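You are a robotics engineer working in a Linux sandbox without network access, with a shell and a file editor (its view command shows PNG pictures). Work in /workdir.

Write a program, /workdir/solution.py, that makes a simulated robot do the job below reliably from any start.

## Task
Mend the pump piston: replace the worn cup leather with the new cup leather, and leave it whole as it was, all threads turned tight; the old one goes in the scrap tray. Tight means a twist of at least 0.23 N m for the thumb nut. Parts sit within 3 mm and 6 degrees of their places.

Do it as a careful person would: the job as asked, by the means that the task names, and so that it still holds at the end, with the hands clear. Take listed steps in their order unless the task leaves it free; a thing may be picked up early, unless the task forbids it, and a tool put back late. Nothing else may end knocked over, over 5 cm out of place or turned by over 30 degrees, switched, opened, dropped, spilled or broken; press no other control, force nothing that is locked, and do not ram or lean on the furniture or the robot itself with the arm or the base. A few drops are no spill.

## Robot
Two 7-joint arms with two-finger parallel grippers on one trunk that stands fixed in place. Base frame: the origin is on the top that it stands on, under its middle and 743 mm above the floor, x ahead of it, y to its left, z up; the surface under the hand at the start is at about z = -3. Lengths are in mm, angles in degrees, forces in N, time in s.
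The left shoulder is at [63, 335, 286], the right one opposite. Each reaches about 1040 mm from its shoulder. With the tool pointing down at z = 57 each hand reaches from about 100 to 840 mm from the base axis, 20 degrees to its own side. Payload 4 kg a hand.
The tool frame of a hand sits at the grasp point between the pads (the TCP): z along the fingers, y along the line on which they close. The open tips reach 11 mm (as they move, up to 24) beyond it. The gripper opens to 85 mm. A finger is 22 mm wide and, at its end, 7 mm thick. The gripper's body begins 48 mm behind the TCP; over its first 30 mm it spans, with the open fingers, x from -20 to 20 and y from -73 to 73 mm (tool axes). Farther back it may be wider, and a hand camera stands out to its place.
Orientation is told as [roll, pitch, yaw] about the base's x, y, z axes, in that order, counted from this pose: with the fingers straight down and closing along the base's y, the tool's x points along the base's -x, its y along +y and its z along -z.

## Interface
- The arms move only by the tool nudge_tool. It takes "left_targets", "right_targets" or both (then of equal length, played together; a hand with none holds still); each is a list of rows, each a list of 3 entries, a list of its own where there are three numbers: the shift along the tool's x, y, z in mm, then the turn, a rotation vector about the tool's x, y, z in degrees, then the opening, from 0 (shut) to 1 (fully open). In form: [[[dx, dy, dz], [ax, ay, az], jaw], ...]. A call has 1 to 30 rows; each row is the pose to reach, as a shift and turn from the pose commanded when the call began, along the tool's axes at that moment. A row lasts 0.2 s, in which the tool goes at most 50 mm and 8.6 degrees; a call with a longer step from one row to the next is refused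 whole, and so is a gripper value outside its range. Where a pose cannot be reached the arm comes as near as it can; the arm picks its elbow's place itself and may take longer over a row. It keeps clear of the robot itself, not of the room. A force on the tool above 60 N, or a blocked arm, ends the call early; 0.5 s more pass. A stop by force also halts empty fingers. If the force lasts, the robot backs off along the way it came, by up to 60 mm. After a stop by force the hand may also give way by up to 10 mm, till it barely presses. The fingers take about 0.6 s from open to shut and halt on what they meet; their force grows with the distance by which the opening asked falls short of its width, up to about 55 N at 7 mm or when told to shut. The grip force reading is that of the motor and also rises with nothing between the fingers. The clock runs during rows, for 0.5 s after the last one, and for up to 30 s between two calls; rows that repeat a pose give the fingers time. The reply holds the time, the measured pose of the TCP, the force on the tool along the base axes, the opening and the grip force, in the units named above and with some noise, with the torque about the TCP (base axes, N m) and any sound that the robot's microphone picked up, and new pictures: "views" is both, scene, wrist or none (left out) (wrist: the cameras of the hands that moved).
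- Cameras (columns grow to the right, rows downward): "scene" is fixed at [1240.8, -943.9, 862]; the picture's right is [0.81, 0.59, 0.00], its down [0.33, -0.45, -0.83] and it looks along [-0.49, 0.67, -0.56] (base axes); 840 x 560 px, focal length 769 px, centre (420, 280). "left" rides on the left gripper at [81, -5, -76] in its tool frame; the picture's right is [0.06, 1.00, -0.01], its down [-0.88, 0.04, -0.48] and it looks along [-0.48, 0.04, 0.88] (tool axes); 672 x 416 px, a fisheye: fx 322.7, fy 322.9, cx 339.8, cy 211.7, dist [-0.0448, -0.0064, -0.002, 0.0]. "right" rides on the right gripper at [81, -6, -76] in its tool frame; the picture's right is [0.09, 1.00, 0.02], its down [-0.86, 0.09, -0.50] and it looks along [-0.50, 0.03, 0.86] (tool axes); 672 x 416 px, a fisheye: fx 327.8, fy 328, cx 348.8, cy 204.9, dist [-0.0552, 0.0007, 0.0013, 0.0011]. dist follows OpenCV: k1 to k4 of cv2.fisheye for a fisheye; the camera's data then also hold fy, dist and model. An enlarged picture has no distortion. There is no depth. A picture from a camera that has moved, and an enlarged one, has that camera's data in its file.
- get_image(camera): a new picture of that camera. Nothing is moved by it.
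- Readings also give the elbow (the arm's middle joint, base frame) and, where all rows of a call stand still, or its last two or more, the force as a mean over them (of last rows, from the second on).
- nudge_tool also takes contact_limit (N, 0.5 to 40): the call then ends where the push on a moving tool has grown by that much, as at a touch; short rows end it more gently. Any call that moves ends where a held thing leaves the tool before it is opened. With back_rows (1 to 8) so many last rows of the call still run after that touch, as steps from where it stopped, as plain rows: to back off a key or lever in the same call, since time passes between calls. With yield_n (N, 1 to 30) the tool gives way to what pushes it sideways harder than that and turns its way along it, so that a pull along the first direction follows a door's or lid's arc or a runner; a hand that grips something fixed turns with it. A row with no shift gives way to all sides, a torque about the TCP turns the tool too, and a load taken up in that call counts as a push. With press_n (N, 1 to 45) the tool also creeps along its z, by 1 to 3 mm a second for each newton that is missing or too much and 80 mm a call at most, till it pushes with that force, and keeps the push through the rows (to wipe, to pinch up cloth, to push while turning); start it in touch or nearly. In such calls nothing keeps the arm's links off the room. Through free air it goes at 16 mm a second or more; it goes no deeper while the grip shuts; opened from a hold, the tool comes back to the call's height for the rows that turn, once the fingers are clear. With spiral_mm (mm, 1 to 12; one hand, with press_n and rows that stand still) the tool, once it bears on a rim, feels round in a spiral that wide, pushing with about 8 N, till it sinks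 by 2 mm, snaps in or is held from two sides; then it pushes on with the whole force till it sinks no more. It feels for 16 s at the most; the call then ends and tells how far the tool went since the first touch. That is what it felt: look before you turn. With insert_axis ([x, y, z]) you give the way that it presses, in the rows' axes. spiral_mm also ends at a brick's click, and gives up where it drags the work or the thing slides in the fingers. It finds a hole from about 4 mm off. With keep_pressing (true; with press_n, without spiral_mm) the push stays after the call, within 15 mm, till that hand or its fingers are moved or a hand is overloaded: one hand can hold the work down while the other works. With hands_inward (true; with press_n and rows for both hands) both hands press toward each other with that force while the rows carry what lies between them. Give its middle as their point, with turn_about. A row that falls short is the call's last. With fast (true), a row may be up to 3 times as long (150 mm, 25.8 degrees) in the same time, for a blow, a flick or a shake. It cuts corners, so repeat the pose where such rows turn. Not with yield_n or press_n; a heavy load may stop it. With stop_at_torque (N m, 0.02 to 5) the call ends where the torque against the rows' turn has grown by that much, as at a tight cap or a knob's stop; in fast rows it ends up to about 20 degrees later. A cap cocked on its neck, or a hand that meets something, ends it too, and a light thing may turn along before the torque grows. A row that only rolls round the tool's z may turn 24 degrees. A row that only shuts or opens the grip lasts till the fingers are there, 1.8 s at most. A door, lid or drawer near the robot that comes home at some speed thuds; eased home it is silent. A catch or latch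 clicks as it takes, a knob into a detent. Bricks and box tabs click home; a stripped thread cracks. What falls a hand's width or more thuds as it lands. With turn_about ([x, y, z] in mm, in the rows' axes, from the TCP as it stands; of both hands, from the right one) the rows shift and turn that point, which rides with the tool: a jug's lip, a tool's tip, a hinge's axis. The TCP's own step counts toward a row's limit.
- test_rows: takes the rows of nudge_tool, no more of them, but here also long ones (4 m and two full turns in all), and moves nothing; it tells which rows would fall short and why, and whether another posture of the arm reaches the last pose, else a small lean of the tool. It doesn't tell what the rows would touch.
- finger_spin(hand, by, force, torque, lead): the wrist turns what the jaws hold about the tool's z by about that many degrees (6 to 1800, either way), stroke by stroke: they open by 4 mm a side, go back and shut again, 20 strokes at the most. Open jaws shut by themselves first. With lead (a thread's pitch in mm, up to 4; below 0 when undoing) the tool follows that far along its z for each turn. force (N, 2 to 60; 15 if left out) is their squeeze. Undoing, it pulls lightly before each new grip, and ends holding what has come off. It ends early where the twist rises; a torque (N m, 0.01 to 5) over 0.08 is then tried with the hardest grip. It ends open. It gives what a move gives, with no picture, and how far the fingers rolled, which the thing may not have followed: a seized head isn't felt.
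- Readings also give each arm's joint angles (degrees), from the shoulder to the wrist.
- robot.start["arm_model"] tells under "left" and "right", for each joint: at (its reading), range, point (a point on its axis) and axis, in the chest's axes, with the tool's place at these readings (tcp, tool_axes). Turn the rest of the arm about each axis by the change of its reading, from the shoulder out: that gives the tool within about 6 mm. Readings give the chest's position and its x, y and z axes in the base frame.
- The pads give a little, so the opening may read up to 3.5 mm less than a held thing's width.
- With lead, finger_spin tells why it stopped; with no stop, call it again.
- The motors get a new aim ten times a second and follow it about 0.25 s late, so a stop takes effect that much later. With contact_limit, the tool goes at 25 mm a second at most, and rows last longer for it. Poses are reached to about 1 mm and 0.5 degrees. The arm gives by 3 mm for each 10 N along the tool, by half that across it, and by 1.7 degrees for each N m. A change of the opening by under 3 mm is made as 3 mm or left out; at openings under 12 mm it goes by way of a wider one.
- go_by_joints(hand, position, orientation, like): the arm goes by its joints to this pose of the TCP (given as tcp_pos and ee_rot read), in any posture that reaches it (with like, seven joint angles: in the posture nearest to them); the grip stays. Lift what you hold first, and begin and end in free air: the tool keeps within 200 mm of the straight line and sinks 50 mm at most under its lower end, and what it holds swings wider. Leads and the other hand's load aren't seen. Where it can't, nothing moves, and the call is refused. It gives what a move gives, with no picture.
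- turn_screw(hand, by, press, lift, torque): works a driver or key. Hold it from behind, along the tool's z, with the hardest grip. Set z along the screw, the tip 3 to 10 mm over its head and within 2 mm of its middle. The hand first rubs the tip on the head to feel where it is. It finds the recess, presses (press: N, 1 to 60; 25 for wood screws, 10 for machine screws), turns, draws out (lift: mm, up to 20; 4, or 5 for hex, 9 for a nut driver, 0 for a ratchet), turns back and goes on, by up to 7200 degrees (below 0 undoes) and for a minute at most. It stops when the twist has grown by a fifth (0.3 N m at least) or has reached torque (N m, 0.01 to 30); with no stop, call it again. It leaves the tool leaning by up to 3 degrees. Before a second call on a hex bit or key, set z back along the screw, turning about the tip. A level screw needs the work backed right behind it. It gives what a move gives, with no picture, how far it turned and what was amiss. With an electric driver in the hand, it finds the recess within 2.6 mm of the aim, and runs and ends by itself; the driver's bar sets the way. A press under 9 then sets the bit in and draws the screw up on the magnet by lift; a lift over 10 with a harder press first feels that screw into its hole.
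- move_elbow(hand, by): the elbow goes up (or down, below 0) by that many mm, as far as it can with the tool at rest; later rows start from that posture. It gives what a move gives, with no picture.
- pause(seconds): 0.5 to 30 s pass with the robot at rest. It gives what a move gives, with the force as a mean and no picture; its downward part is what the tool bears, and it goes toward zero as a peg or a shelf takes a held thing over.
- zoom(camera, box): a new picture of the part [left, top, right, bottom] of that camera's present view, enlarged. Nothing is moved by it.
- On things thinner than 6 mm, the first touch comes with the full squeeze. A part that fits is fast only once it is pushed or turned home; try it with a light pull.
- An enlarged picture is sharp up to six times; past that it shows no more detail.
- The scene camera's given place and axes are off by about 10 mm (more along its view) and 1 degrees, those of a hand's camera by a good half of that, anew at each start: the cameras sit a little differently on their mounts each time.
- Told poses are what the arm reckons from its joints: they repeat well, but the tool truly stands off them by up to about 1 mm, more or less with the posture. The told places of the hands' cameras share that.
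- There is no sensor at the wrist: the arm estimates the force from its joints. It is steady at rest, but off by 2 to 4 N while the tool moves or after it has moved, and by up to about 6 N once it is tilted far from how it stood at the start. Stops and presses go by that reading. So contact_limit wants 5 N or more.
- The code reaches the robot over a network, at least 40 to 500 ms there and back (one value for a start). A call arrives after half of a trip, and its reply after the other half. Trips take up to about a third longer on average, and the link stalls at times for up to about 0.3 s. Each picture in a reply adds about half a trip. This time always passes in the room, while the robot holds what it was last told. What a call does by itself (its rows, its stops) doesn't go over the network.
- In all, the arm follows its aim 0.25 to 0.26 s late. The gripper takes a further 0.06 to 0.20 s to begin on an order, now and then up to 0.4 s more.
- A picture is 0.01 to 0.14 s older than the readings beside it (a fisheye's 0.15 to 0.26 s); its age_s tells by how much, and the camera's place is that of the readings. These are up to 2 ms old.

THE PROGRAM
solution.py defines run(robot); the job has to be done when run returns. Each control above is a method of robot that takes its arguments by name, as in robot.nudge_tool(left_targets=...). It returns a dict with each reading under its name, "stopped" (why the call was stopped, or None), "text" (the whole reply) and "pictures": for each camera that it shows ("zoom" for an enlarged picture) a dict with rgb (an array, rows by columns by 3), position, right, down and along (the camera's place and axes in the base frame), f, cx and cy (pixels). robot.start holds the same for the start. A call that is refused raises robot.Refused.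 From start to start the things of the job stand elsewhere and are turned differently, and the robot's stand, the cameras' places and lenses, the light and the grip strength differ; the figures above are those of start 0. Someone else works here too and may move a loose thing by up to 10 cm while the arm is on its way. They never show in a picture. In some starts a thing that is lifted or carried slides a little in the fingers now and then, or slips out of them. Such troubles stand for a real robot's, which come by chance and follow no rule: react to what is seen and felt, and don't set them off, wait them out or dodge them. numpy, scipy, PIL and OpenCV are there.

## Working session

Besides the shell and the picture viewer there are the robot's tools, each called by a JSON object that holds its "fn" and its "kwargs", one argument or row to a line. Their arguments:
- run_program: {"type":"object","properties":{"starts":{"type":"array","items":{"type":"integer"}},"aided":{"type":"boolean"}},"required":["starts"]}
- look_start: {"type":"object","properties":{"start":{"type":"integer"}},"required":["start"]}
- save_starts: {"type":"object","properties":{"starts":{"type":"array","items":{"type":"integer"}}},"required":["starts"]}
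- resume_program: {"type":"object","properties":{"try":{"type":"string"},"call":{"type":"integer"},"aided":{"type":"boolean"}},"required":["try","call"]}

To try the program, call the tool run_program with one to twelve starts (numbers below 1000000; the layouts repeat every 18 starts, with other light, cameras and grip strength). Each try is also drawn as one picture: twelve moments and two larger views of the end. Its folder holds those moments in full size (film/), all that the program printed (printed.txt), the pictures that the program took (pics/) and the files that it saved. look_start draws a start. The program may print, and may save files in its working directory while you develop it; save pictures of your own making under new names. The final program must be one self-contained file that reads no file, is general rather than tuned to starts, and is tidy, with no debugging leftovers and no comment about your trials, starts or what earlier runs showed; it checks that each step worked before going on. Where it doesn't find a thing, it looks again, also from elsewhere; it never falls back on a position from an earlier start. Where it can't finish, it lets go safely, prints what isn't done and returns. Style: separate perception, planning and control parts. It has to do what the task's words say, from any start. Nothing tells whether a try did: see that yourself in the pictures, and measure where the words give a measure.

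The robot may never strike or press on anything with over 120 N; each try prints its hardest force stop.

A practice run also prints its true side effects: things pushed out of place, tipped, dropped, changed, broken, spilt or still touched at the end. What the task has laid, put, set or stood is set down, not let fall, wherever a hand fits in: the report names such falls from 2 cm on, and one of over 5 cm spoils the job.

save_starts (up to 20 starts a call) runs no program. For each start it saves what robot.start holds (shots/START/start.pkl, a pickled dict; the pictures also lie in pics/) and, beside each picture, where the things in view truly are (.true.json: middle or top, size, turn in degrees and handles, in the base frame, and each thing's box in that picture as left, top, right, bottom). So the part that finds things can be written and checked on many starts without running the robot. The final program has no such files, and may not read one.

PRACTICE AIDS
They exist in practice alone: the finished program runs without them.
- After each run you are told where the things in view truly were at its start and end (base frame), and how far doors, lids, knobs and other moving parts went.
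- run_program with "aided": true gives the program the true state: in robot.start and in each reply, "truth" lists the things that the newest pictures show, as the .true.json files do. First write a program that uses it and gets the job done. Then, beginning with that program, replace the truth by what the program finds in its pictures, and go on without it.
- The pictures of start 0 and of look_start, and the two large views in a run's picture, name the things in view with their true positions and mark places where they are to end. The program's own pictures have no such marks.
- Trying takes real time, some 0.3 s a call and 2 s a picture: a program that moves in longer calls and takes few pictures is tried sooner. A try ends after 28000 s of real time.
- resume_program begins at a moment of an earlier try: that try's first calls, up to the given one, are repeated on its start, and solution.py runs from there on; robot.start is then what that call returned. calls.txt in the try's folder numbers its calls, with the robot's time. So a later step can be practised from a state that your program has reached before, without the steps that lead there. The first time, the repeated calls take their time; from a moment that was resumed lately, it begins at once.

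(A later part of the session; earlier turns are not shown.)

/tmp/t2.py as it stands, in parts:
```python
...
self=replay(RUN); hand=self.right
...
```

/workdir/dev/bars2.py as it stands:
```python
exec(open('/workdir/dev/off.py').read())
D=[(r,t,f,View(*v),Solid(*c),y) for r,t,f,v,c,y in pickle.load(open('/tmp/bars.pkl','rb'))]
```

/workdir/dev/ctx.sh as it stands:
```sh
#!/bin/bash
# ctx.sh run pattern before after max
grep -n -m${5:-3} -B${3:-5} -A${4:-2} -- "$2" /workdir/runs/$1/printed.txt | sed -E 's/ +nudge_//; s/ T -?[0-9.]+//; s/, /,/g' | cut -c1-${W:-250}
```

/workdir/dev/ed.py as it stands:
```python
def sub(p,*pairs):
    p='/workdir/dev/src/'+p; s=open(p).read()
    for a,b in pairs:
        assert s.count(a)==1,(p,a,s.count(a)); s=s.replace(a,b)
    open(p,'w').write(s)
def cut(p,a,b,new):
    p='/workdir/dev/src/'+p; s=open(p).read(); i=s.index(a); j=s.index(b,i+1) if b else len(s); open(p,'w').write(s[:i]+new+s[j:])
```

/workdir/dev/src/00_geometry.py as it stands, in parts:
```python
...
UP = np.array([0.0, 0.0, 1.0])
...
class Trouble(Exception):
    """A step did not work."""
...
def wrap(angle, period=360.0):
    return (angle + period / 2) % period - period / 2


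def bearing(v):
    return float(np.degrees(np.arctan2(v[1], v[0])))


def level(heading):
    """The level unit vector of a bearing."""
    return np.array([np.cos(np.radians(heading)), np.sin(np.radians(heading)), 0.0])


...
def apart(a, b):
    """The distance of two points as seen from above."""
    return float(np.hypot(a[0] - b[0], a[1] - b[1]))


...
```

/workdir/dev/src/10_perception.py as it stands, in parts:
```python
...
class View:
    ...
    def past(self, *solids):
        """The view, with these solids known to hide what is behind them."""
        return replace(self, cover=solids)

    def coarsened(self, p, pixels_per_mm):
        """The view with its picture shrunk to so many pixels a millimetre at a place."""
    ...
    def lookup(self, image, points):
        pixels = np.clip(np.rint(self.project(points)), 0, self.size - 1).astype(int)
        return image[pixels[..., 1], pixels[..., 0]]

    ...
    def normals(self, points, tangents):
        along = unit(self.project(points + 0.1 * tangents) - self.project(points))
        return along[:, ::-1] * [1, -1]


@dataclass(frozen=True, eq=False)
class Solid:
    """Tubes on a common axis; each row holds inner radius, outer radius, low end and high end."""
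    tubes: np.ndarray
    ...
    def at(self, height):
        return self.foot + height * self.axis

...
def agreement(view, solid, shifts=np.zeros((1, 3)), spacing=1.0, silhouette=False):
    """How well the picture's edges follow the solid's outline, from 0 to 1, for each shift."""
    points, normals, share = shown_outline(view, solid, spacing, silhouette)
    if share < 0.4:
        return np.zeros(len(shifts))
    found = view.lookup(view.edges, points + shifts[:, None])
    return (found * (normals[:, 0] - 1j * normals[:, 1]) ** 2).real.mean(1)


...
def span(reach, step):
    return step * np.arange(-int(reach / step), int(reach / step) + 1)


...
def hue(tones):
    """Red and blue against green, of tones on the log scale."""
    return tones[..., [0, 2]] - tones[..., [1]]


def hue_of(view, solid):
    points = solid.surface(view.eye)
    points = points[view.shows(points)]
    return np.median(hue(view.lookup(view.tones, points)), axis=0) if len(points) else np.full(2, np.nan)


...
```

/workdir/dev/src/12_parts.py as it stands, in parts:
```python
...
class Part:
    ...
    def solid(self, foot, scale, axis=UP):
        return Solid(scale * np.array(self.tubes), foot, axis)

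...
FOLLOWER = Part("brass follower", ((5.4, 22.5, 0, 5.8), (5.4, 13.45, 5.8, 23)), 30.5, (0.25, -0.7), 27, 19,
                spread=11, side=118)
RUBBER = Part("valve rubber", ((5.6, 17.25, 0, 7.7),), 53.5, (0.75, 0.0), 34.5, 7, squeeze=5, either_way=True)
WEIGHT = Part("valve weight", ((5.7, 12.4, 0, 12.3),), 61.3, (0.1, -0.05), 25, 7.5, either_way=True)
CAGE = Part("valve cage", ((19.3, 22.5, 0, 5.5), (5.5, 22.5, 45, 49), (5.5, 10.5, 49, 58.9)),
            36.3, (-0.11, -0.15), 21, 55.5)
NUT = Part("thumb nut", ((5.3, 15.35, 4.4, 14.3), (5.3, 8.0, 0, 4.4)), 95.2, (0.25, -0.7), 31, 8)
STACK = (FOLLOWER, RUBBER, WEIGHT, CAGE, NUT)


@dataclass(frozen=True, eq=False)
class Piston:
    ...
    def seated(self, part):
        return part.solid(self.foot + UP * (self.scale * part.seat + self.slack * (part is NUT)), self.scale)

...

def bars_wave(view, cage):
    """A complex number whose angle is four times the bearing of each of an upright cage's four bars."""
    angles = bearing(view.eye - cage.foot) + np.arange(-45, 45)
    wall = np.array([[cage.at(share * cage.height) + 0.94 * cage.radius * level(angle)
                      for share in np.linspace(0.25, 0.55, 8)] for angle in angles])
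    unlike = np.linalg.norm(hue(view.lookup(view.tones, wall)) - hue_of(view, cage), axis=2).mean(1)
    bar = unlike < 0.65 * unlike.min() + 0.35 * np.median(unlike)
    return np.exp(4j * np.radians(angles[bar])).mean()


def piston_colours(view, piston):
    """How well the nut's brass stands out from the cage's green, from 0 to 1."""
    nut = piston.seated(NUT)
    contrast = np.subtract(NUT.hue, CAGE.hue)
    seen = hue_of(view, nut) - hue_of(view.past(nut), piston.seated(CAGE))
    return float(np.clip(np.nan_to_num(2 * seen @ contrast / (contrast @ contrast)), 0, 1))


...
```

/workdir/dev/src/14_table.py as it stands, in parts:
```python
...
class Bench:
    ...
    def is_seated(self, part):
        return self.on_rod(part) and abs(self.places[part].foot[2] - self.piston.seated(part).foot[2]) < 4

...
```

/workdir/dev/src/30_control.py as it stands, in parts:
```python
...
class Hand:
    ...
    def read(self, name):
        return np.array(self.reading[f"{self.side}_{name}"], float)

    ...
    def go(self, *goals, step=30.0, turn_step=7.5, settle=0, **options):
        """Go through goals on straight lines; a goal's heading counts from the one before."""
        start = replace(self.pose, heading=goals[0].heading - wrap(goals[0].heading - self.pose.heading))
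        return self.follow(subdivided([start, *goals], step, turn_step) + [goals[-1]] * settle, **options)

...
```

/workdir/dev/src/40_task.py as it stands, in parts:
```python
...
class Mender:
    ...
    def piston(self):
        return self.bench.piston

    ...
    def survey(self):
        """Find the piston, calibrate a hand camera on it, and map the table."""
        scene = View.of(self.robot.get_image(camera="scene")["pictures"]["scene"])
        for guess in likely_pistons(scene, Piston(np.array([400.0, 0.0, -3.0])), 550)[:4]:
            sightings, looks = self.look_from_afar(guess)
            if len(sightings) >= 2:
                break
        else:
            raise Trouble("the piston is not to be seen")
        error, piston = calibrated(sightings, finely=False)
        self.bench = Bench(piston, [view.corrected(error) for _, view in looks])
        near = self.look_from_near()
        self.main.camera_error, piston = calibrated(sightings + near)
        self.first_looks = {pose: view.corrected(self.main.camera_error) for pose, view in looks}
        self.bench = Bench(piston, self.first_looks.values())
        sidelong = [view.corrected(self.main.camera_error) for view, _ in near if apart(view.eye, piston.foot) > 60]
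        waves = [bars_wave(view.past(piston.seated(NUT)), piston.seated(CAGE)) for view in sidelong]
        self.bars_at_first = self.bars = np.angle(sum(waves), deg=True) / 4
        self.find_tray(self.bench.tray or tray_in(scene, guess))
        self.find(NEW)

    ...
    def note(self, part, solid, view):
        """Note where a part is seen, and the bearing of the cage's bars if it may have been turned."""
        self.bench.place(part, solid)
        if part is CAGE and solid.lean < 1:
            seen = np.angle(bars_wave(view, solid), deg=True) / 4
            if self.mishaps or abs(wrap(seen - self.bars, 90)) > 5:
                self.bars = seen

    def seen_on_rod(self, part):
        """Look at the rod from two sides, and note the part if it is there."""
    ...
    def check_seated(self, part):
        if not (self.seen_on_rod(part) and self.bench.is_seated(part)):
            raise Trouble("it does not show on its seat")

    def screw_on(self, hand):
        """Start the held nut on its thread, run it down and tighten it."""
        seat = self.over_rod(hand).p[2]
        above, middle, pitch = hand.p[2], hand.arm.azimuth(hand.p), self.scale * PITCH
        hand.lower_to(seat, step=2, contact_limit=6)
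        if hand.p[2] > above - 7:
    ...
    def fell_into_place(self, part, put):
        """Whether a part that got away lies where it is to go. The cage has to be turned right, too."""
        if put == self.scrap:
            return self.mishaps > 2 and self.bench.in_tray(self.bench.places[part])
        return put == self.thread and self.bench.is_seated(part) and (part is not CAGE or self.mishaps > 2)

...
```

```bash
cd /workdir && cat > /tmp/a.py <<'EOF'
exec(open('/workdir/dev/bars2.py').read())
def bb(view, cage, n=24, hw=11.3, R=9, ppm=5.,rad=1.):
    def wall(angles,rad=rad):
        return np.array([cage.at(share * cage.height) + rad*cage.radius * level(angle)
                         for angle in angles for share in np.linspace(0.2, 0.55, 10)])
    def edge(angles):
        points=wall(angles); normals=view.normals(points,UP)
        return (view.lookup(view.edges, points) * (normals[:,0]-1j*normals[:,1])**2).real.reshape(len(angles), -1).mean(1)
    view, angles = view.coarsened(cage.middle, ppm), bearing(view.eye - cage.foot) + np.arange(-45, 45)
    unlike = np.linalg.norm(hue(view.lookup(view.tones, wall(angles))) - hue_of(view, cage), axis=1).reshape(90, -1).mean(1)
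    c=np.angle(np.exp(4j*np.radians(angles[np.argsort(unlike)[:n]])).sum(),deg=True)/4
    c=angles[45]+wrap(c-angles[45],90)
    near=c+span(R,.5)
    s=edge(near-hw)+edge(near+hw)
    return near[s.argmax()],s.max(),c
for kw in [{},dict(hw=11),dict(hw=11.6),dict(n=28),dict(ppm=3.),dict(R=7)]:
    out={}
    for r,t,f,v,c,y in D:
        if apart(v.eye,c.foot)<60: continue
        b,s,c0=bb(v,c,**kw)
        out.setdefault(t[:7],[]).append((wrap(b-y-45,90),wrap(c0-y-45,90),s))
        if abs(out[t[:7]][-1][0])>4: print('   ',r,t,out[t[:7]][-1])
    print(kw,' '.join(f'\n  {k}: n {len(e)} rms {np.sqrt(np.mean(np.square(e),0))} max {np.abs(e).max(0)} mins {np.min(e,0)[2]:.2f}' for k,e in out.items()))
EOF
python /tmp/a.py
```

```text
    021_start13 look_from_near  (np.float64(4.153699730036095), np.float64(1.6536997300360952), np.float64(1.320204160763178))
    021_start7 seen_on_rod valve cage (np.float64(22.49558559466034), np.float64(18.49558559466034), np.float64(1.1845585050204122))
    023_start13 look_from_near  (np.float64(4.3326694262373735), np.float64(2.3326694262373735), np.float64(1.2106500628771364))
    025_start18 look_at valve cage (np.float64(21.80660072015411), np.float64(23.80660072015411), np.float64(0.8293269962473776))
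    025_start19 look_at valve cage (np.float64(-36.60396538596228), np.float64(-44.60396538596228), np.float64(0.8718113505654493))
    025_start20 look_at valve cage (np.float64(21.18254785916929), np.float64(12.182547859169297), np.float64(1.0736025489233445))
    025_start21 look_at valve cage (np.float64(-21.344577193722785), np.float64(-13.344577193722785), np.float64(1.1594328254092972))
    025_start21 check_load valve cage (np.float64(21.82078897936981), np.float64(20.32078897936981), np.float64(0.9998815593012745))
    025_start21 seen_on_rod valve cage (np.float64(23.59648245311155), np.float64(32.59648245311155), np.float64(0.9836775499335948))
    025_start22 look_at valve cage (np.float64(-22.497269727992766), np.float64(-31.497269727992766), np.float64(0.8303907697439397))
    025_start22 look_at valve cage (np.float64(-22.439243733639557), np.float64(-25.939243733639557), np.float64(0.8641330249627859))
    025_start24 look_at valve cage (np.float64(21.669202662900943), np.float64(13.16920266290095), np.float64(1.4798563366443689))
    025_start24 seen_on_rod valve cage (np.float64(21.31844051048492), np.float64(26.31844051048492), np.float64(0.9974688122749487))
    025_start26 look_at valve cage (np.float64(19.651599706598418), np.float64(10.651599706598418), np.float64(0.8342528007953183))
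    025_start26 seen_on_rod valve cage (np.float64(21.385142625374385), np.float64(13.885142625374385), np.float64(1.1049910208894276))
    025_start30 look_at valve cage (np.float64(23.09330253934786), np.float64(25.59330253934786), np.float64(0.9812977547744265))
    025_start31 look_at valve cage (np.float64(40.07453506316071), np.float64(33.57453506316071), np.float64(0.9997472878218382))
{} 
  look_fr: n 90 rms [1.5  2.86 1.55] max [4.33 9.93 1.93] mins 1.08 
  check_l: n 15 rms [5.72 6.75 1.46] max [21.82 20.32  1.83] mins 0.96 
  seen_on: n 16 rms [11.15 13.65  1.35] max [23.6  32.6   1.89] mins 0.98 
  look_at: n 16 rms [20.52 20.59  1.17] max [40.07 44.6   1.68] mins 0.83
    021_start7 seen_on_rod valve cage (np.float64(27.49558559466034), np.float64(18.49558559466034), np.float64(1.0525629098225597))
    025_start18 look_at valve cage (np.float64(20.80660072015411), np.float64(23.80660072015411), np.float64(0.8377708651519958))
    025_start19 look_at valve cage (np.float64(-36.10396538596228), np.float64(-44.60396538596228), np.float64(0.9256458814978318))
    025_start20 look_at valve cage (np.float64(20.68254785916929), np.float64(12.182547859169297), np.float64(1.1677275123991886))
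    025_start21 look_at valve cage (np.float64(-21.344577193722785), np.float64(-13.344577193722785), np.float64(1.0495619996383498))
    025_start21 check_load valve cage (np.float64(24.82078897936981), np.float64(20.32078897936981), np.float64(1.1661274786348808))
    025_start21 seen_on_rod valve cage (np.float64(23.59648245311155), np.float64(32.59648245311155), np.float64(0.9088279441549565))
    025_start22 look_at valve cage (np.float64(-39.497269727992766), np.float64(-31.497269727992766), np.float64(0.7309753671809041))
    025_start22 look_at valve cage (np.float64(-21.939243733639557), np.float64(-25.939243733639557), np.float64(0.9104947352995278))
    025_start24 look_at valve cage (np.float64(21.669202662900943), np.float64(13.16920266290095), np.float64(1.4355749000887859))
    025_start24 seen_on_rod valve cage (np.float64(21.31844051048492), np.float64(26.31844051048492), np.float64(1.0296604748044613))
    025_start26 look_at valve cage (np.float64(19.651599706598418), np.float64(10.651599706598418), np.float64(1.051204514776206))
    025_start26 seen_on_rod valve cage (np.float64(21.885142625374385), np.float64(13.885142625374385), np.float64(1.084396851258703))
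    025_start30 look_at valve cage (np.float64(21.59330253934786), np.float64(25.59330253934786), np.float64(0.96864435229538))
    025_start31 look_at valve cage (np.float64(42.57453506316071), np.float64(33.57453506316071), np.float64(0.9404557472379953))
{'hw': 11} 
  look_fr: n 90 rms [1.15 2.86 1.57] max [3.69 9.93 1.89] mins 1.03 
  check_l: n 15 rms [6.45 6.75 1.52] max [24.82 20.32  1.84] mins 0.86 
  seen_on: n 16 rms [11.87 13.65  1.38] max [27.5  32.6   1.88] mins 0.91 
  look_at: n 16 rms [22.09 20.59  1.2 ] max [42.57 44.6   1.8 ] mins 0.73
    021_start13 look_from_near  (np.float64(4.153699730036095), np.float64(1.6536997300360952), np.float64(1.5930661411880838))
    021_start7 seen_on_rod valve cage (np.float64(22.49558559466034), np.float64(18.49558559466034), np.float64(1.2324543119085392))
    022_start13 look_from_near  (np.float64(4.18955887196617), np.float64(1.1895588719661703), np.float64(1.4756263873846605))
    023_start13 look_from_near  (np.float64(4.3326694262373735), np.float64(2.3326694262373735), np.float64(1.3853013456951038))
    024_start13 look_from_near  (np.float64(4.202641622889644), np.float64(3.7026416228896437), np.float64(1.4627340489977847))
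    025_start18 look_at valve cage (np.float64(22.30660072015411), np.float64(23.80660072015411), np.float64(0.8013442437078154))
    025_start19 look_at valve cage (np.float64(-35.60396538596228), np.float64(-44.60396538596228), np.float64(0.9498616162316202))
    025_start19 seen_on_rod valve cage (np.float64(-4.8708717629657485), np.float64(-10.370871762965749), np.float64(1.1639018362677205))
    025_start20 look_at valve cage (np.float64(21.18254785916929), np.float64(12.182547859169297), np.float64(0.9922714177250967))
    025_start21 look_at valve cage (np.float64(-21.844577193722785), np.float64(-13.344577193722785), np.float64(1.2364818089820873))
    025_start21 check_load valve cage (np.float64(21.32078897936981), np.float64(20.32078897936981), np.float64(1.1184415634662583))
    025_start21 seen_on_rod valve cage (np.float64(23.59648245311155), np.float64(32.59648245311155), np.float64(1.18298449761504))
    025_start22 look_at valve cage (np.float64(-22.497269727992766), np.float64(-31.497269727992766), np.float64(1.0472201260750513))
    025_start22 look_at valve cage (np.float64(-22.939243733639557), np.float64(-25.939243733639557), np.float64(0.8847344841487204))
    025_start24 look_at valve cage (np.float64(21.169202662900943), np.float64(13.16920266290095), np.float64(1.492732120848188))
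    025_start24 seen_on_rod valve cage (np.float64(21.81844051048492), np.float64(26.31844051048492), np.float64(1.0098028508843644))
    025_start26 look_at valve cage (np.float64(18.651599706598418), np.float64(10.651599706598418), np.float64(0.710627115356383))
    025_start26 seen_on_rod valve cage (np.float64(21.385142625374385), np.float64(13.885142625374385), np.float64(1.0812054437456373))
    025_start30 look_at valve cage (np.float64(22.09330253934786), np.float64(25.59330253934786), np.float64(0.9900742777039675))
    025_start31 look_at valve cage (np.float64(40.57453506316071), np.float64(33.57453506316071), np.float64(1.042106347504761))
{'hw': 11.6} 
  look_fr: n 90 rms [1.76 2.86 1.52] max [4.33 9.93 1.91] mins 1.04 
  check_l: n 15 rms [5.66 6.75 1.43] max [21.32 20.32  1.72] mins 0.98 
  seen_on: n 16 rms [11.28 13.65  1.31] max [23.6  32.6   1.86] mins 0.88 
  look_at: n 16 rms [20.41 20.59  1.14] max [40.57 44.6   1.68] mins 0.71
    021_start13 look_from_near  (np.float64(4.282611945183447), np.float64(1.2826119451834472), np.float64(1.3977328642125357))
    021_start7 seen_on_rod valve cage (np.float64(22.695755603635618), np.float64(15.695755603635618), np.float64(1.21686675918564))
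    023_start13 look_from_near  (np.float64(4.28235968014036), np.float64(2.2823596801403596), np.float64(1.210794602716226))
    025_start18 look_at valve cage (np.float64(21.18422082029862), np.float64(19.18422082029862), np.float64(0.8636187459341333))
    025_start19 look_at valve cage (np.float64(-34.10396538596228), np.float64(-42.60396538596228), np.float64(1.06088860007567))
    025_start21 check_load valve cage (np.float64(21.369205294976823), np.float64(15.369205294976823), np.float64(1.0148396514185825))
    025_start21 seen_on_rod valve cage (np.float64(22.772167850848746), np.float64(25.772167850848746), np.float64(1.318129237650419))
    025_start22 look_at valve cage (np.float64(-40.488332119184406), np.float64(-31.988332119184406), np.float64(0.6921247899073193))
    025_start22 look_at valve cage (np.float64(-22.301862273269904), np.float64(-21.801862273269904), np.float64(0.8671124065853271))
    025_start24 look_at valve cage (np.float64(17.07062000336643), np.float64(10.570620003366436), np.float64(0.42428193357160027))
    025_start24 seen_on_rod valve cage (np.float64(22.241119548518327), np.float64(19.741119548518327), np.float64(0.9831649410796331))
    025_start30 look_at valve cage (np.float64(23.08432597025009), np.float64(19.58432597025009), np.float64(0.9547590226686267))
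    025_start31 look_at valve cage (np.float64(40.06379799416385), np.float64(33.56379799416385), np.float64(0.9997339847647237))
{'n': 28} 
  look_fr: n 90 rms [1.39 3.14 1.55] max [ 4.28 10.53  1.92] mins 0.90 
  check_l: n 15 rms [5.58 5.24 1.46] max [21.37 15.37  1.82] mins 0.92 
  seen_on: n 16 rms [ 9.81 10.96  1.43] max [22.77 25.77  1.86] mins 0.50 
  look_at: n 16 rms [19.69 18.99  1.18] max [40.49 42.6   1.71] mins 0.42
    021_start13 look_from_near  (np.float64(4.153699730036095), np.float64(1.6536997300360952), np.float64(1.6261662136154404))
    021_start2 seen_on_rod valve cage (np.float64(18.50596722970414), np.float64(9.50596722970414), np.float64(1.3593696990927642))
    021_start7 seen_on_rod valve cage (np.float64(27.6165530479294), np.float64(18.6165530479294), np.float64(1.4182362529434758))
    022_start13 look_from_near  (np.float64(4.68955887196617), np.float64(1.1895588719661703), np.float64(1.5633782467953887))
    024_start13 look_from_near  (np.float64(4.100911976968575), np.float64(2.6009119769685753), np.float64(1.580638879395278))
    025_start18 look_at valve cage (np.float64(34.087662260791475), np.float64(25.587662260791475), np.float64(1.4315477593687063))
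    025_start19 look_at valve cage (np.float64(-34.60396538596228), np.float64(-43.60396538596228), np.float64(1.0975685861303337))
    025_start20 look_at valve cage (np.float64(20.37534640280728), np.float64(11.375346402807288), np.float64(1.2712593364733762))
    025_start20 seen_on_rod valve cage (np.float64(20.23846722832795), np.float64(11.738467228327949), np.float64(1.4784613812788425))
    025_start21 look_at valve cage (np.float64(-22.368786323276197), np.float64(-14.868786323276197), np.float64(1.4400637318471352))
    025_start21 check_load valve cage (np.float64(21.32078897936981), np.float64(20.32078897936981), np.float64(1.0293848868774083))
    025_start21 seen_on_rod valve cage (np.float64(23.815012133046793), np.float64(32.81501213304679), np.float64(1.1593438014788289))
    025_start22 look_at valve cage (np.float64(-41.64116986148504), np.float64(-32.64116986148504), np.float64(1.0041247973372518))
    025_start22 look_at valve cage (np.float64(-39.706056737744916), np.float64(-30.706056737744916), np.float64(0.9159469668126201))
    025_start24 look_at valve cage (np.float64(21.038113555680752), np.float64(13.03811355568076), np.float64(1.7973498992688381))
    025_start24 seen_on_rod valve cage (np.float64(21.225208287527124), np.float64(22.725208287527124), np.float64(1.1327665307799655))
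    025_start26 look_at valve cage (np.float64(19.37480449647454), np.float64(10.374804496474539), np.float64(1.55172190205584))
    025_start26 seen_on_rod valve cage (np.float64(19.774390604283212), np.float64(11.774390604283212), np.float64(1.1362139405516918))
    025_start30 look_at valve cage (np.float64(22.75091952835237), np.float64(27.25091952835237), np.float64(1.2982581634904231))
    025_start31 look_from_near  (np.float64(4.635047672605992), np.float64(1.1350476726059924), np.float64(1.283089523264074))
    025_start31 look_at valve cage (np.float64(26.768647752493848), np.float64(34.76864775249385), np.float64(1.4386395708036495))
    025_start31 seen_on_rod valve cage (np.float64(19.199567203473663), np.float64(10.199567203473663), np.float64(1.7372067998192477))
{'ppm': 3.0} 
  look_fr: n 90 rms [1.68 2.89 1.63] max [ 4.69 11.16  1.89] mins 1.17 
  check_l: n 15 rms [5.73 6.69 1.49] max [21.32 20.32  1.68] mins 1.03 
  seen_on: n 16 rms [14.36 13.34  1.49] max [27.62 32.82  1.77] mins 1.13 
  look_at: n 16 rms [23.24 21.44  1.39] max [41.64 43.6   1.8 ] mins 0.92
    021_start13 look_from_near  (np.float64(4.153699730036095), np.float64(1.6536997300360952), np.float64(1.320204160763178))
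    021_start2 seen_on_rod valve cage (np.float64(4.154434295192544), np.float64(9.154434295192544), np.float64(0.5198086103677227))
    021_start7 check_load valve cage (np.float64(-14.21292750797329), np.float64(-8.21292750797329), np.float64(0.4111787825294616))
    021_start7 seen_on_rod valve cage (np.float64(22.49558559466034), np.float64(18.49558559466034), np.float64(1.1845585050204122))
    023_start13 look_from_near  (np.float64(4.3326694262373735), np.float64(2.3326694262373735), np.float64(1.2106500628771364))
    025_start18 look_at valve cage (np.float64(21.80660072015411), np.float64(23.80660072015411), np.float64(0.8293269962473776))
    025_start19 look_at valve cage (np.float64(-37.60396538596228), np.float64(-44.60396538596228), np.float64(0.6520620730117082))
    025_start19 seen_on_rod valve cage (np.float64(-4.8708717629657485), np.float64(-10.370871762965749), np.float64(1.2002163541534245))
    025_start20 look_at valve cage (np.float64(9.182547859169297), np.float64(12.182547859169297), np.float64(0.576948467265341))
    025_start20 seen_on_rod valve cage (np.float64(6.703018974603538), np.float64(9.703018974603538), np.float64(0.6516868104010034))
    025_start21 look_at valve cage (np.float64(-20.344577193722785), np.float64(-13.344577193722785), np.float64(1.1171198863982421))
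    025_start21 check_load valve cage (np.float64(21.82078897936981), np.float64(20.32078897936981), np.float64(0.9998815593012745))
    025_start21 seen_on_rod valve cage (np.float64(39.59648245311155), np.float64(32.59648245311155), np.float64(0.6076165115254909))
    025_start22 look_at valve cage (np.float64(-36.497269727992766), np.float64(-31.497269727992766), np.float64(0.6342793552254822))
    025_start22 look_at valve cage (np.float64(-22.439243733639557), np.float64(-25.939243733639557), np.float64(0.8641330249627859))
    025_start24 look_at valve cage (np.float64(20.169202662900943), np.float64(13.16920266290095), np.float64(0.762008991698834))
    025_start24 seen_on_rod valve cage (np.float64(21.31844051048492), np.float64(26.31844051048492), np.float64(0.9974688122749487))
    025_start26 look_at valve cage (np.float64(17.651599706598418), np.float64(10.651599706598418), np.float64(0.4372383214036555))
    025_start26 seen_on_rod valve cage (np.float64(20.885142625374385), np.float64(13.885142625374385), np.float64(0.9556835835838918))
    025_start30 look_at valve cage (np.float64(23.09330253934786), np.float64(25.59330253934786), np.float64(0.9812977547744265))
    025_start31 look_at valve cage (np.float64(40.07453506316071), np.float64(33.57453506316071), np.float64(0.9997472878218382))
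    025_start31 seen_on_rod valve cage (np.float64(15.705796794041703), np.float64(9.705796794041703), np.float64(0.38065604913017503))
{'R': 7} 
  look_fr: n 90 rms [1.54 2.86 1.54] max [4.33 9.93 1.93] mins 0.82 
  check_l: n 15 rms [6.79 6.75 1.43] max [21.82 20.32  1.83] mins 0.41 
  seen_on: n 16 rms [14.4  13.65  1.17] max [39.6  32.6   1.89] mins 0.38 
  look_at: n 16 rms [21.04 20.59  1.  ] max [40.07 44.6   1.51] mins 0.44
```

```bash
cd /workdir && cat > /tmp/a.py <<'EOF'
exec(open('/workdir/dev/bars2.py').read())
D=[(r,t,f,v.coarsened(c.middle,5.),c,y) for r,t,f,v,c,y in D if apart(v.eye,c.foot)>60]
def bb(view, cage, n=24, hw=11., R=9, rad=.94,lo=.25,hi=.55):
    def wall(angles,rad=1):
        return np.array([cage.at(share * cage.height) + rad*cage.radius * level(angle)
                         for angle in angles for share in np.linspace(lo, hi, 10)])
    def edge(angles):
        points=wall(angles); normals=view.normals(points,UP)
        return (view.lookup(view.edges, points) * (normals[:,0]-1j*normals[:,1])**2).real.reshape(len(angles), -1).mean(1)
    angles = bearing(view.eye - cage.foot) + np.arange(-45, 45)
    unlike = np.linalg.norm(hue(view.lookup(view.tones, wall(angles,rad))) - hue_of(view, cage), axis=1).reshape(90, -1).mean(1)
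    c=np.angle(np.exp(4j*np.radians(angles[np.argsort(unlike)[:n]])).sum(),deg=True)/4
    c=angles[45]+wrap(c-angles[45],90)
    near=c+span(R,.5)
    s=edge(near-hw)+edge(near+hw)
    return near[s.argmax()],s.max(),c
for kw in [{},dict(rad=1,lo=.5,hi=.72),dict(rad=1,lo=.55,hi=.74),dict(rad=.97,lo=.4,hi=.65)]:
    out={}
    for r,t,f,v,c,y in D:
        b,s,c0=bb(v,c,**kw)
        out.setdefault(t[:7],[]).append((wrap(b-y-45,90),wrap(c0-y-45,90),s))
    print(kw,' '.join(f'\n  {k}: n {len(e)} rms {np.sqrt(np.mean(np.square(e),0))[:2]} max {np.abs(e).max(0)[:2]} mins {np.min(e,0)[2]:.2f}' for k,e in out.items()))
EOF
python /tmp/a.py
```

```text
{} 
  look_fr: n 90 rms [1.2  2.17] max [3.95 9.36] mins 0.96 
  check_l: n 15 rms [0.97 3.1 ] max [ 2.24 10.74] mins 1.05 
  seen_on: n 16 rms [0.58 2.01] max [1.62 6.47] mins 1.26 
  look_at: n 16 rms [0.88 1.66] max [2.4  4.15] mins 1.06
{'rad': 1, 'lo': 0.5, 'hi': 0.72} 
  look_fr: n 90 rms [1.24 2.86] max [ 3.6  12.58] mins 1.09 
  check_l: n 15 rms [0.95 3.82] max [2.61 8.04] mins 1.09 
  seen_on: n 16 rms [1.02 3.39] max [2.18 6.49] mins 1.26 
  look_at: n 16 rms [0.92 3.89] max [2.39 8.61] mins 1.12
{'rad': 1, 'lo': 0.55, 'hi': 0.74} 
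  look_fr: n 90 rms [1.22 3.01] max [ 3.95 12.95] mins 0.94 
  check_l: n 15 rms [1.34 3.87] max [2.85 8.24] mins 1.09 
  seen_on: n 16 rms [1.06 3.13] max [2.18 6.93] mins 1.19 
  look_at: n 16 rms [4.62 3.93] max [16.76  9.76] mins 0.54
{'rad': 0.97, 'lo': 0.4, 'hi': 0.65} 
  look_fr: n 90 rms [1.17 2.2 ] max [3.95 8.97] mins 0.94 
  check_l: n 15 rms [1.1  1.69] max [2.33 4.54] mins 1.12 
  seen_on: n 16 rms [0.81 2.48] max [2.   7.12] mins 1.20 
  look_at: n 16 rms [1.15 2.06] max [2.72 5.07] mins 1.07
```

```bash
cd /workdir && cat > /tmp/e.py <<'EOF'
exec(open('dev/ed.py').read())
sub('10_perception',('''        return along[:, ::-1] * [1, -1]
''','''        return along[:, ::-1] * [1, -1]

    def edge_fit(self, points, normals):
        """How clearly an edge runs through each point, across its normal in the picture."""
        return (self.lookup(self.edges, points) * (normals[:, 0] - 1j * normals[:, 1]) ** 2).real
'''),('''    found = view.lookup(view.edges, points + shifts[:, None])
    return (found * (normals[:, 0] - 1j * normals[:, 1]) ** 2).real.mean(1)
''','''    return view.edge_fit(points + shifts[:, None], normals).mean(1)
'''))
cut('12_parts','def bars_wave','def piston_colours','''def quarter_mean(angles):
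    """The mean of bearings that are alike if they differ by quarter turns."""
    return np.angle(np.exp(4j * np.radians(angles)).sum(), deg=True) / 4


def bar_in(view, cage):
    """The bearing of one of an upright cage's four bars, a strip of its hue between two edges; or None."""
    view, facing = view.coarsened(cage.middle, 5.0), bearing(view.eye - cage.foot)
    heights = np.linspace(0.4, 0.65, 10) * cage.height

    def wall(angles, radius):
        return np.array([cage.at(height) + radius * level(angle) for angle in angles for height in heights])

    def edges(angles):
        points = wall(angles, cage.radius)
        return view.edge_fit(points, view.normals(points, UP)).reshape(len(angles), -1).mean(1)

    angles = facing + np.arange(-45, 45)
    hues = hue(view.lookup(view.tones, wall(angles, 0.97 * cage.radius)))
    unlike = np.linalg.norm(hues - hue_of(view, cage), axis=1).reshape(len(angles), -1).mean(1)
    near = facing + wrap(quarter_mean(angles[unlike.argsort()[:BAR + 2]]) - facing, 90) + span(BAR / 2, 0.5)
    scores = edges(near - BAR / 2) + edges(near + BAR / 2)
    return near[scores.argmax()] if scores.max() > 0.85 else None


''')
sub('12_parts',('STACK = (FOLLOWER, RUBBER, WEIGHT, CAGE, NUT)\n','STACK = (FOLLOWER, RUBBER, WEIGHT, CAGE, NUT)\nBAR = 22  # the angle that a bar of the cage spans\n'))
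sub('40_task',('''        waves = [bars_wave(view.past(piston.seated(NUT)), piston.seated(CAGE)) for view in sidelong]
        self.bars_at_first = self.bars = np.angle(sum(waves), deg=True) / 4
''','''        bars = [bar_in(view.past(piston.seated(NUT)), piston.seated(CAGE)) for view in sidelong]
        self.bars_at_first = self.bars = quarter_mean([bar for bar in bars if bar is not None])
'''),('''        if part is CAGE and solid.lean < 1:
            seen = np.angle(bars_wave(view, solid), deg=True) / 4
            if self.mishaps or abs(wrap(seen - self.bars, 90)) > 5:
                self.bars = seen
''','''        bar = bar_in(view, solid) if part is CAGE and solid.lean < 1 else None
        if bar is not None and abs(wrap(bar - self.bars, 90)) > 4.5:
            self.bars = bar
'''),('''        if not (self.seen_on_rod(part) and self.bench.is_seated(part)):
            raise Trouble("it does not show on its seat")
''','''        if not (self.seen_on_rod(part) and self.bench.is_seated(part)):
            raise Trouble("it does not show on its seat")
        if not self.is_turned_right(part):
            raise Trouble("it is not turned as it was")

    def is_turned_right(self, part):
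        return part is not CAGE or abs(wrap(self.bars - self.bars_at_first, 90)) < 5
'''),('''        """Whether a part that got away lies where it is to go. The cage has to be turned right, too."""''','''        """Whether a part that got away lies where it is to go."""'''),
('(part is not CAGE or self.mishaps > 2)','(self.is_turned_right(part) or self.mishaps > 2)'))
EOF
cat dev/ed.py; python /tmp/e.py; cat > /tmp/a.py <<'EOF'
exec(open('/workdir/dev/bars2.py').read())
out={};S={}
for r,t,f,v,c,y in D:
    if apart(v.eye,c.foot)<60: continue
    b=bar_in(v,c)
    if b is None: print('none',r,t); continue
    out.setdefault(t[:7],[]).append(wrap(b-y-45,90))
    if t[:7]=='look_fr': S.setdefault(r,[]).append(b-y-45)
print({k:(len(e),round(np.abs(e).max(),1)) for k,e in out.items()},np.array([quarter_mean(s) for s in S.values()]))
EOF
python /tmp/a.py
```

```text
def sub(p,*pairs):
    p='/workdir/dev/src/'+p; s=open(p).read()
    for a,b in pairs:
        assert s.count(a)==1,(p,a,s.count(a)); s=s.replace(a,b)
    open(p,'w').write(s)
def cut(p,a,b,new):
    p='/workdir/dev/src/'+p; s=open(p).read(); i=s.index(a); j=s.index(b,i+1) if b else len(s); open(p,'w').write(s[:i]+new+s[j:])Traceback (most recent call last):
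  File "/tmp/e.py", line 2, in <module>
    sub('10_perception',('''        return along[:, ::-1] * [1, -1]
    ~~~^^^^^^^^^^^^^^^^^^^^^^^^^^^^^^^^^^^^^^^^^^^^^^^^^^^^^^^^^^^^
    ''','''        return along[:, ::-1] * [1, -1]
    ^^^^^^^^^^^^^^^^^^^^^^^^^^^^^^^^^^^^^^^^^^^^^^
    ...<6 lines>...
    ''','''    return view.edge_fit(points + shifts[:, None], normals).mean(1)
    ^^^^^^^^^^^^^^^^^^^^^^^^^^^^^^^^^^^^^^^^^^^^^^^^^^^^^^^^^^^^^^^^^^^^^^^^^^
    '''))
    ^^^^^
  File "<string>", line 2, in sub
FileNotFoundError: [Errno 2] No such file or directory: '/workdir/dev/src/10_perception'
Traceback (most recent call last):
  File "/tmp/a.py", line 5, in <module>
    b=bar_in(v,c)
      ^^^^^^
NameError: name 'bar_in' is not defined. Did you mean: 'part_in'?
```

```bash
cd /workdir && dev/ctx.sh 025_start21 "fingers closed to" 12 14 1 | cut -c1-190; echo ------; dev/ctx.sh 025_start26 "fingers closed to" 10 18 1 | cut -c1-190; echo -----; tail -12 runs/025_start31/printed.txt | cut -c1-220 | grep -v "^ *$"
```

```text
209-#> bring new cup leather call 195 cpu 23
210-#> find new cup leather call 195 cpu 23
211-#> look_at new cup leather call 195 cpu 23
212- 486.3 600 r [452.5,2.4,72.2] [0.2,0.1,-140.1] F [0.03,0.95,-0.45] w 82.8 0.0 j [32,43,-13,90,12,48,-10]  
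213-#  part_in new cup leather OK [ 0.2 -0.1 -0. ] clear 0.88 hue 0.33 -0.72 lean 0
214-#< look_at new cup leather ev 1.00 guess [456.9   5.4] [457.1   5.3   3.5] err [1.1 0.3 0.5] yaw -131.0 tilt 0/0
215-#> grip new cup leather call 197 cpu 24
216- 493.1 608 r [462.6,5.4,52.4] [0.1,40.0,0.1] F [-0.46,2.45,0.51] w 82.8 0.0 j [15,82,-59,40,30,104,130]  
217- 494.1 609 r [462.5,5.7,43.0] [0.0,40.1,0.1] F [-0.8,1.4,1.4] w 82.8 0.0 j [15,83,-59,40,31,104,130]  
218- 496.1 611 r [461.5,6.1,19.5] [0.5,40.0,0.6] F [-2.1,2.2,4.3] w 82.8 1.4 j [15,84,-58,40,31,102,132]  
219- 497.6 612 r [462.5,4.8,18.0] [-0.1,40.1,-0.3] F [-0.49,2.17,1.64] w 52.0 0.0 j [15,84,-58,40,31,102,131]  
220- 499.2 614 r [462.5,4.8,18.0] [-0.1,40.1,-0.3] F [0.03,2.18,0.63] w 82.0 0.1 j [15,84,-58,40,31,102,131]  
221:#! new cup leather: the fingers closed to 52 mm instead of 60
222-#> free_hands  call 202 cpu 24
223- 500.8 615 r [461.7,5.6,69.6] [-0.1,40.1,-0.2] F [0.8,1.6,-1.6] w 82.0 0.2 j [15,81,-61,40,31,105,129]  
224-#> find new cup leather call 203 cpu 24
225-#> look_at new cup leather call 203 cpu 24
226-  move_e 504.0 618 r [461.7,5.8,69.3] [-0.1,40.1,-0.2] F [0.2,1.1,0.2] w 82.0 0.1 j [29,71,-1,41,-18,103,152]  ['right hand out of reach,approached as far as the arm can: row 1']
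227- 510.0 623 r [464.8,10.9,102.2] [0.0,0.1,-139.7] F [0.42,1.04,-0.22] w 82.0 0.0 j [63,46,41,87,-34,60,27]  
228-  move_e 512.4 626 r [465.1,11.0,102.5] [0.0,0.1,-139.7] F [0.4,-0.6,-0.4] w 82.0 0.2 j [50,42,17,86,-14,54,11]  ['right hand out of reach,approached as far as the arm can: row 1']
229- 516.6 629 r [450.6,12.7,102.8] [0.1,-0.1,-50.3] F [0.38,0.14,-0.04] w 82.0 0.1 j [36,41,-9,88,7,52,83]  
230-#< look_at new cup leather ev 0.22 guess [457.1   5.3] [474.3  10.7  25.7] err [-24.7 -51.3  22.7] yaw -132.0 tilt 0/66
231- 529.0 646 r [382.2,-156.5,369.7] [0.1,0.3,165.9] F [-0.4,2.2,-1.3] w 84.8 0.1 j [39,7,13,88,-1,86,-41]  
232- 532.8 648 r [316.0,-234.4,370.8] [-0.1,0.0,80.3] F [1.14,0.42,-1.17] w 84.8 0.0 j [40,-6,17,100,2,86,-123]  
233- 537.4 653 r [430.9,-154.9,370.7] [0.1,-0.1,170.0] F [-0.73,-0.54,-0.92] w 84.8 0.0 j [35,13,14,80,-3,87,-32]  
234- 542.5 658 r [350.9,-40.9,369.7] [0.1,0.0,-100.2] F [0.43,-1.61,-0.64] w 84.8 0.0 j [42,13,-4,80,1,87,34]  
235- 547.5 664 r [237.0,-120.5,370.1] [0.1,-0.1,-10.3] F [1.22,0.46,-0.99] w 84.8 0.0 j [38,-5,-10,100,-1,85,122]  
------
320-#> look_at thumb nut call 257 cpu 30
321- 616.8 727 r [423.2,-61.7,67.2] [0.0,-0.1,-140.1] F [1.69,-2.12,0.39] w 47.3 0.1 j [43,37,10,104,-9,40,12]  
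322-#  part_in thumb nut OK [ 0.8 -0.4 -0.3] clear 0.75 hue 0.26 -0.86 lean 0
323-#< look_at thumb nut ev 1.00 guess [428.2 -57.5] [429.  -57.9  -0.5] err [-0.   0.1 -0.5] yaw 92.0 tilt 0/0
324-#> grip thumb nut call 259 cpu 31
325- 621.8 733 r [428.8,-58.2,53.8] [0.1,-0.1,130.0] F [1.37,-0.41,0.22] w 47.3 0.0 j [58,43,34,104,-33,44,-57]  
326- 622.7 733 r [428.7,-57.9,43.5] [0.1,-0.2,130.0] F [1.2,-1.2,-0.3] w 47.3 0.1 j [58,44,33,104,-34,42,-56]  
327- 624.6 735 r [429.3,-57.7,18.9] [0.0,-0.1,130.0] F [1.7,-1.0,1.1] w 47.3 0.0 j [56,46,31,105,-36,39,-55]  
328- 626.5 738 r [429.2,-57.6,19.0] [0.0,-0.1,130.0] F [1.73,-0.97,1.12] w 0.0 68.8 j [56,46,31,105,-36,39,-55]  
329- 628.0 739 r [429.2,-57.6,19.0] [0.0,-0.1,130.0] F [1.71,-0.98,1.11] w 47.6 0.0 j [56,46,31,105,-36,39,-55]  
330:#! thumb nut: the fingers closed to 0 mm instead of 32
331-#> free_hands  call 264 cpu 31
332- 629.5 740 r [428.5,-58.1,68.7] [0.0,-0.1,130.1] F [-0.5,-2.0,-0.3] w 47.6 0.0 j [60,41,36,104,-33,46,-57]  
333-#> find thumb nut call 265 cpu 31
334-#> look_at thumb nut call 265 cpu 31
335-  move_e 631.3 741 r [429.4,-58.2,68.6] [0.0,-0.1,130.0] F [1.0,-2.0,0.3] w 47.6 0.0 j [48,38,18,103,-17,41,-71]  ['right hand out of reach,approached as far as the arm can: row 1']
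336- 635.9 745 r [435.3,-52.1,96.3] [0.2,0.0,-140.2] F [0.73,-1.71,1.64] w 47.6 0.1 j [33,36,-6,99,5,45,-1]  
337- 640.5 749 r [434.0,-63.8,96.5] [0.0,0.3,130.2] F [2.14,-1.96,0.53] w 47.6 0.1 j [48,35,19,102,-15,45,-72]  
338-#< look_at thumb nut ev 0.18 guess [429.  -57.9] [446.4 -86.6   7.7] err [-21.6   9.4   7.7] yaw 94.0 tilt 0/78
339- 650.6 762 r [534.2,-160.3,370.1] [-0.2,0.2,72.6] F [2.12,-1.53,0.04] w 85.2 0.0 j [38,28,35,61,-16,95,-115]  
340-  move_e 652.4 764 r [534.2,-160.3,370.3] [-0.2,0.2,72.7] F [1.1,-1.4,0.7] w 85.2 0.2 j [34,28,27,61,-12,94,-118]  ['right hand out of reach,approached as far as the arm can: row 1']
341- 656.6 767 r [611.9,-115.0,369.7] [0.0,-0.1,162.3] F [0.75,-0.76,0.81] w 85.2 0.1 j [23,44,8,30,-6,107,-37]  
342- 661.5 772 r [552.2,-0.7,369.9] [0.0,0.1,-107.5] F [1.11,-1.51,1.36] w 85.2 0.1 j [32,44,-6,30,4,106,37]  
343- 666.4 777 r [470.2,-37.5,370.2] [-0.1,-0.1,-17.7] F [1.18,-1.75,0.32] w 85.2 0.1 j [22,29,-26,59,13,94,118]  
344-#> look_at thumb nut call 279 cpu 45
345-  move_e 678.7 797 r [470.1,-37.4,370.3] [-0.1,-0.1,-17.6] F [0.9,-1.1,-0.3] w 85.2 0.1 j [29,28,-12,60,6,94,123]  ['right hand out of reach,approached as far as the arm can: row 1']
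346- 685.4 803 r [477.7,-91.0,97.4] [-0.3,0.0,-150.1] F [0.3,-1.3,0.4] w 48.5 0.0 j [37,37,12,97,-10,47,10]  
347- 686.6 803 r [477.7,-90.4,98.0] [-0.3,0.0,-150.0] F [0.4,-1.4,0.2] w 48.5 0.1 j [38,37,12,97,-10,47,10]  
348- 691.5 808 r [474.5,-103.0,97.9] [-0.1,-0.1,120.2] F [0.03,-2.02,0.25] w 48.5 0.0 j [52,40,37,99,-30,51,-62]  
-----
#> seen_on_rod thumb nut call 355 cpu 76
  move_e 984.7 1225 l [144.7, -170.3, 157.0] [0.1, -0.4, 48.5] F [-1.7, -1.0, -1.0] T -0.07 w 60.4 0.1 j [70, 36, -16, 86, 11, 60, 42]  ['left hand out of reach, approached as far as the arm can: row 1']
  nudge_ 988.1 1228 l [143.8, -171.1, 153.1] [-0.2, 0.0, 99.7] F [-0.32, 0.61, 0.3] T 0.09 w 60.4 0.0 j [78, 35, -4, 87, 3, 58, -2]  
#  part_in thumb nut OK [-0.3  0.5 -2.4] clear 0.85 hue 0.25 -0.72 lean 0
#< seen_on_rod thumb nut True [ 144.1 -170.2   94.1] err [0.1 0.8 0.2] yaw -87.0 tilt 0/0 [-0.3  0.5 -2.4]
#! The piston is mended.
#> free_hands  call 358 cpu 77
  nudge_ 989.6 1230 l [144.0, -171.2, 154.6] [-0.2, 0.0, 99.6] F [-0.4, 0.3, 0.5] T 0.11 w 60.4 0.1 j [78, 35, -4, 87, 3, 58, -2]  
  nudge_ 998.7 1238 l [144.2, -171.0, 353.0] [-0.2, 0.0, 99.6] F [-0.6, -0.9, -0.6] T -0.06 w 60.4 0.0 j [78, 28, -4, 62, 2, 91, -1]  ['left hand out of reach, approached as far as the arm can: row 8 (row 8: the arm woul
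  go_by_ 1003.1 1242 l [510.1, 330.1, 369.6] [-0.2, -0.1, 180.0] F [-1.3, -2.2, -0.1] T -0.1 w 60.4 0.1 j [1, 19, 2, 72, 0, 89, 1]  
valve weight: the valve weight slipped out of the fingers | The piston is mended.
```

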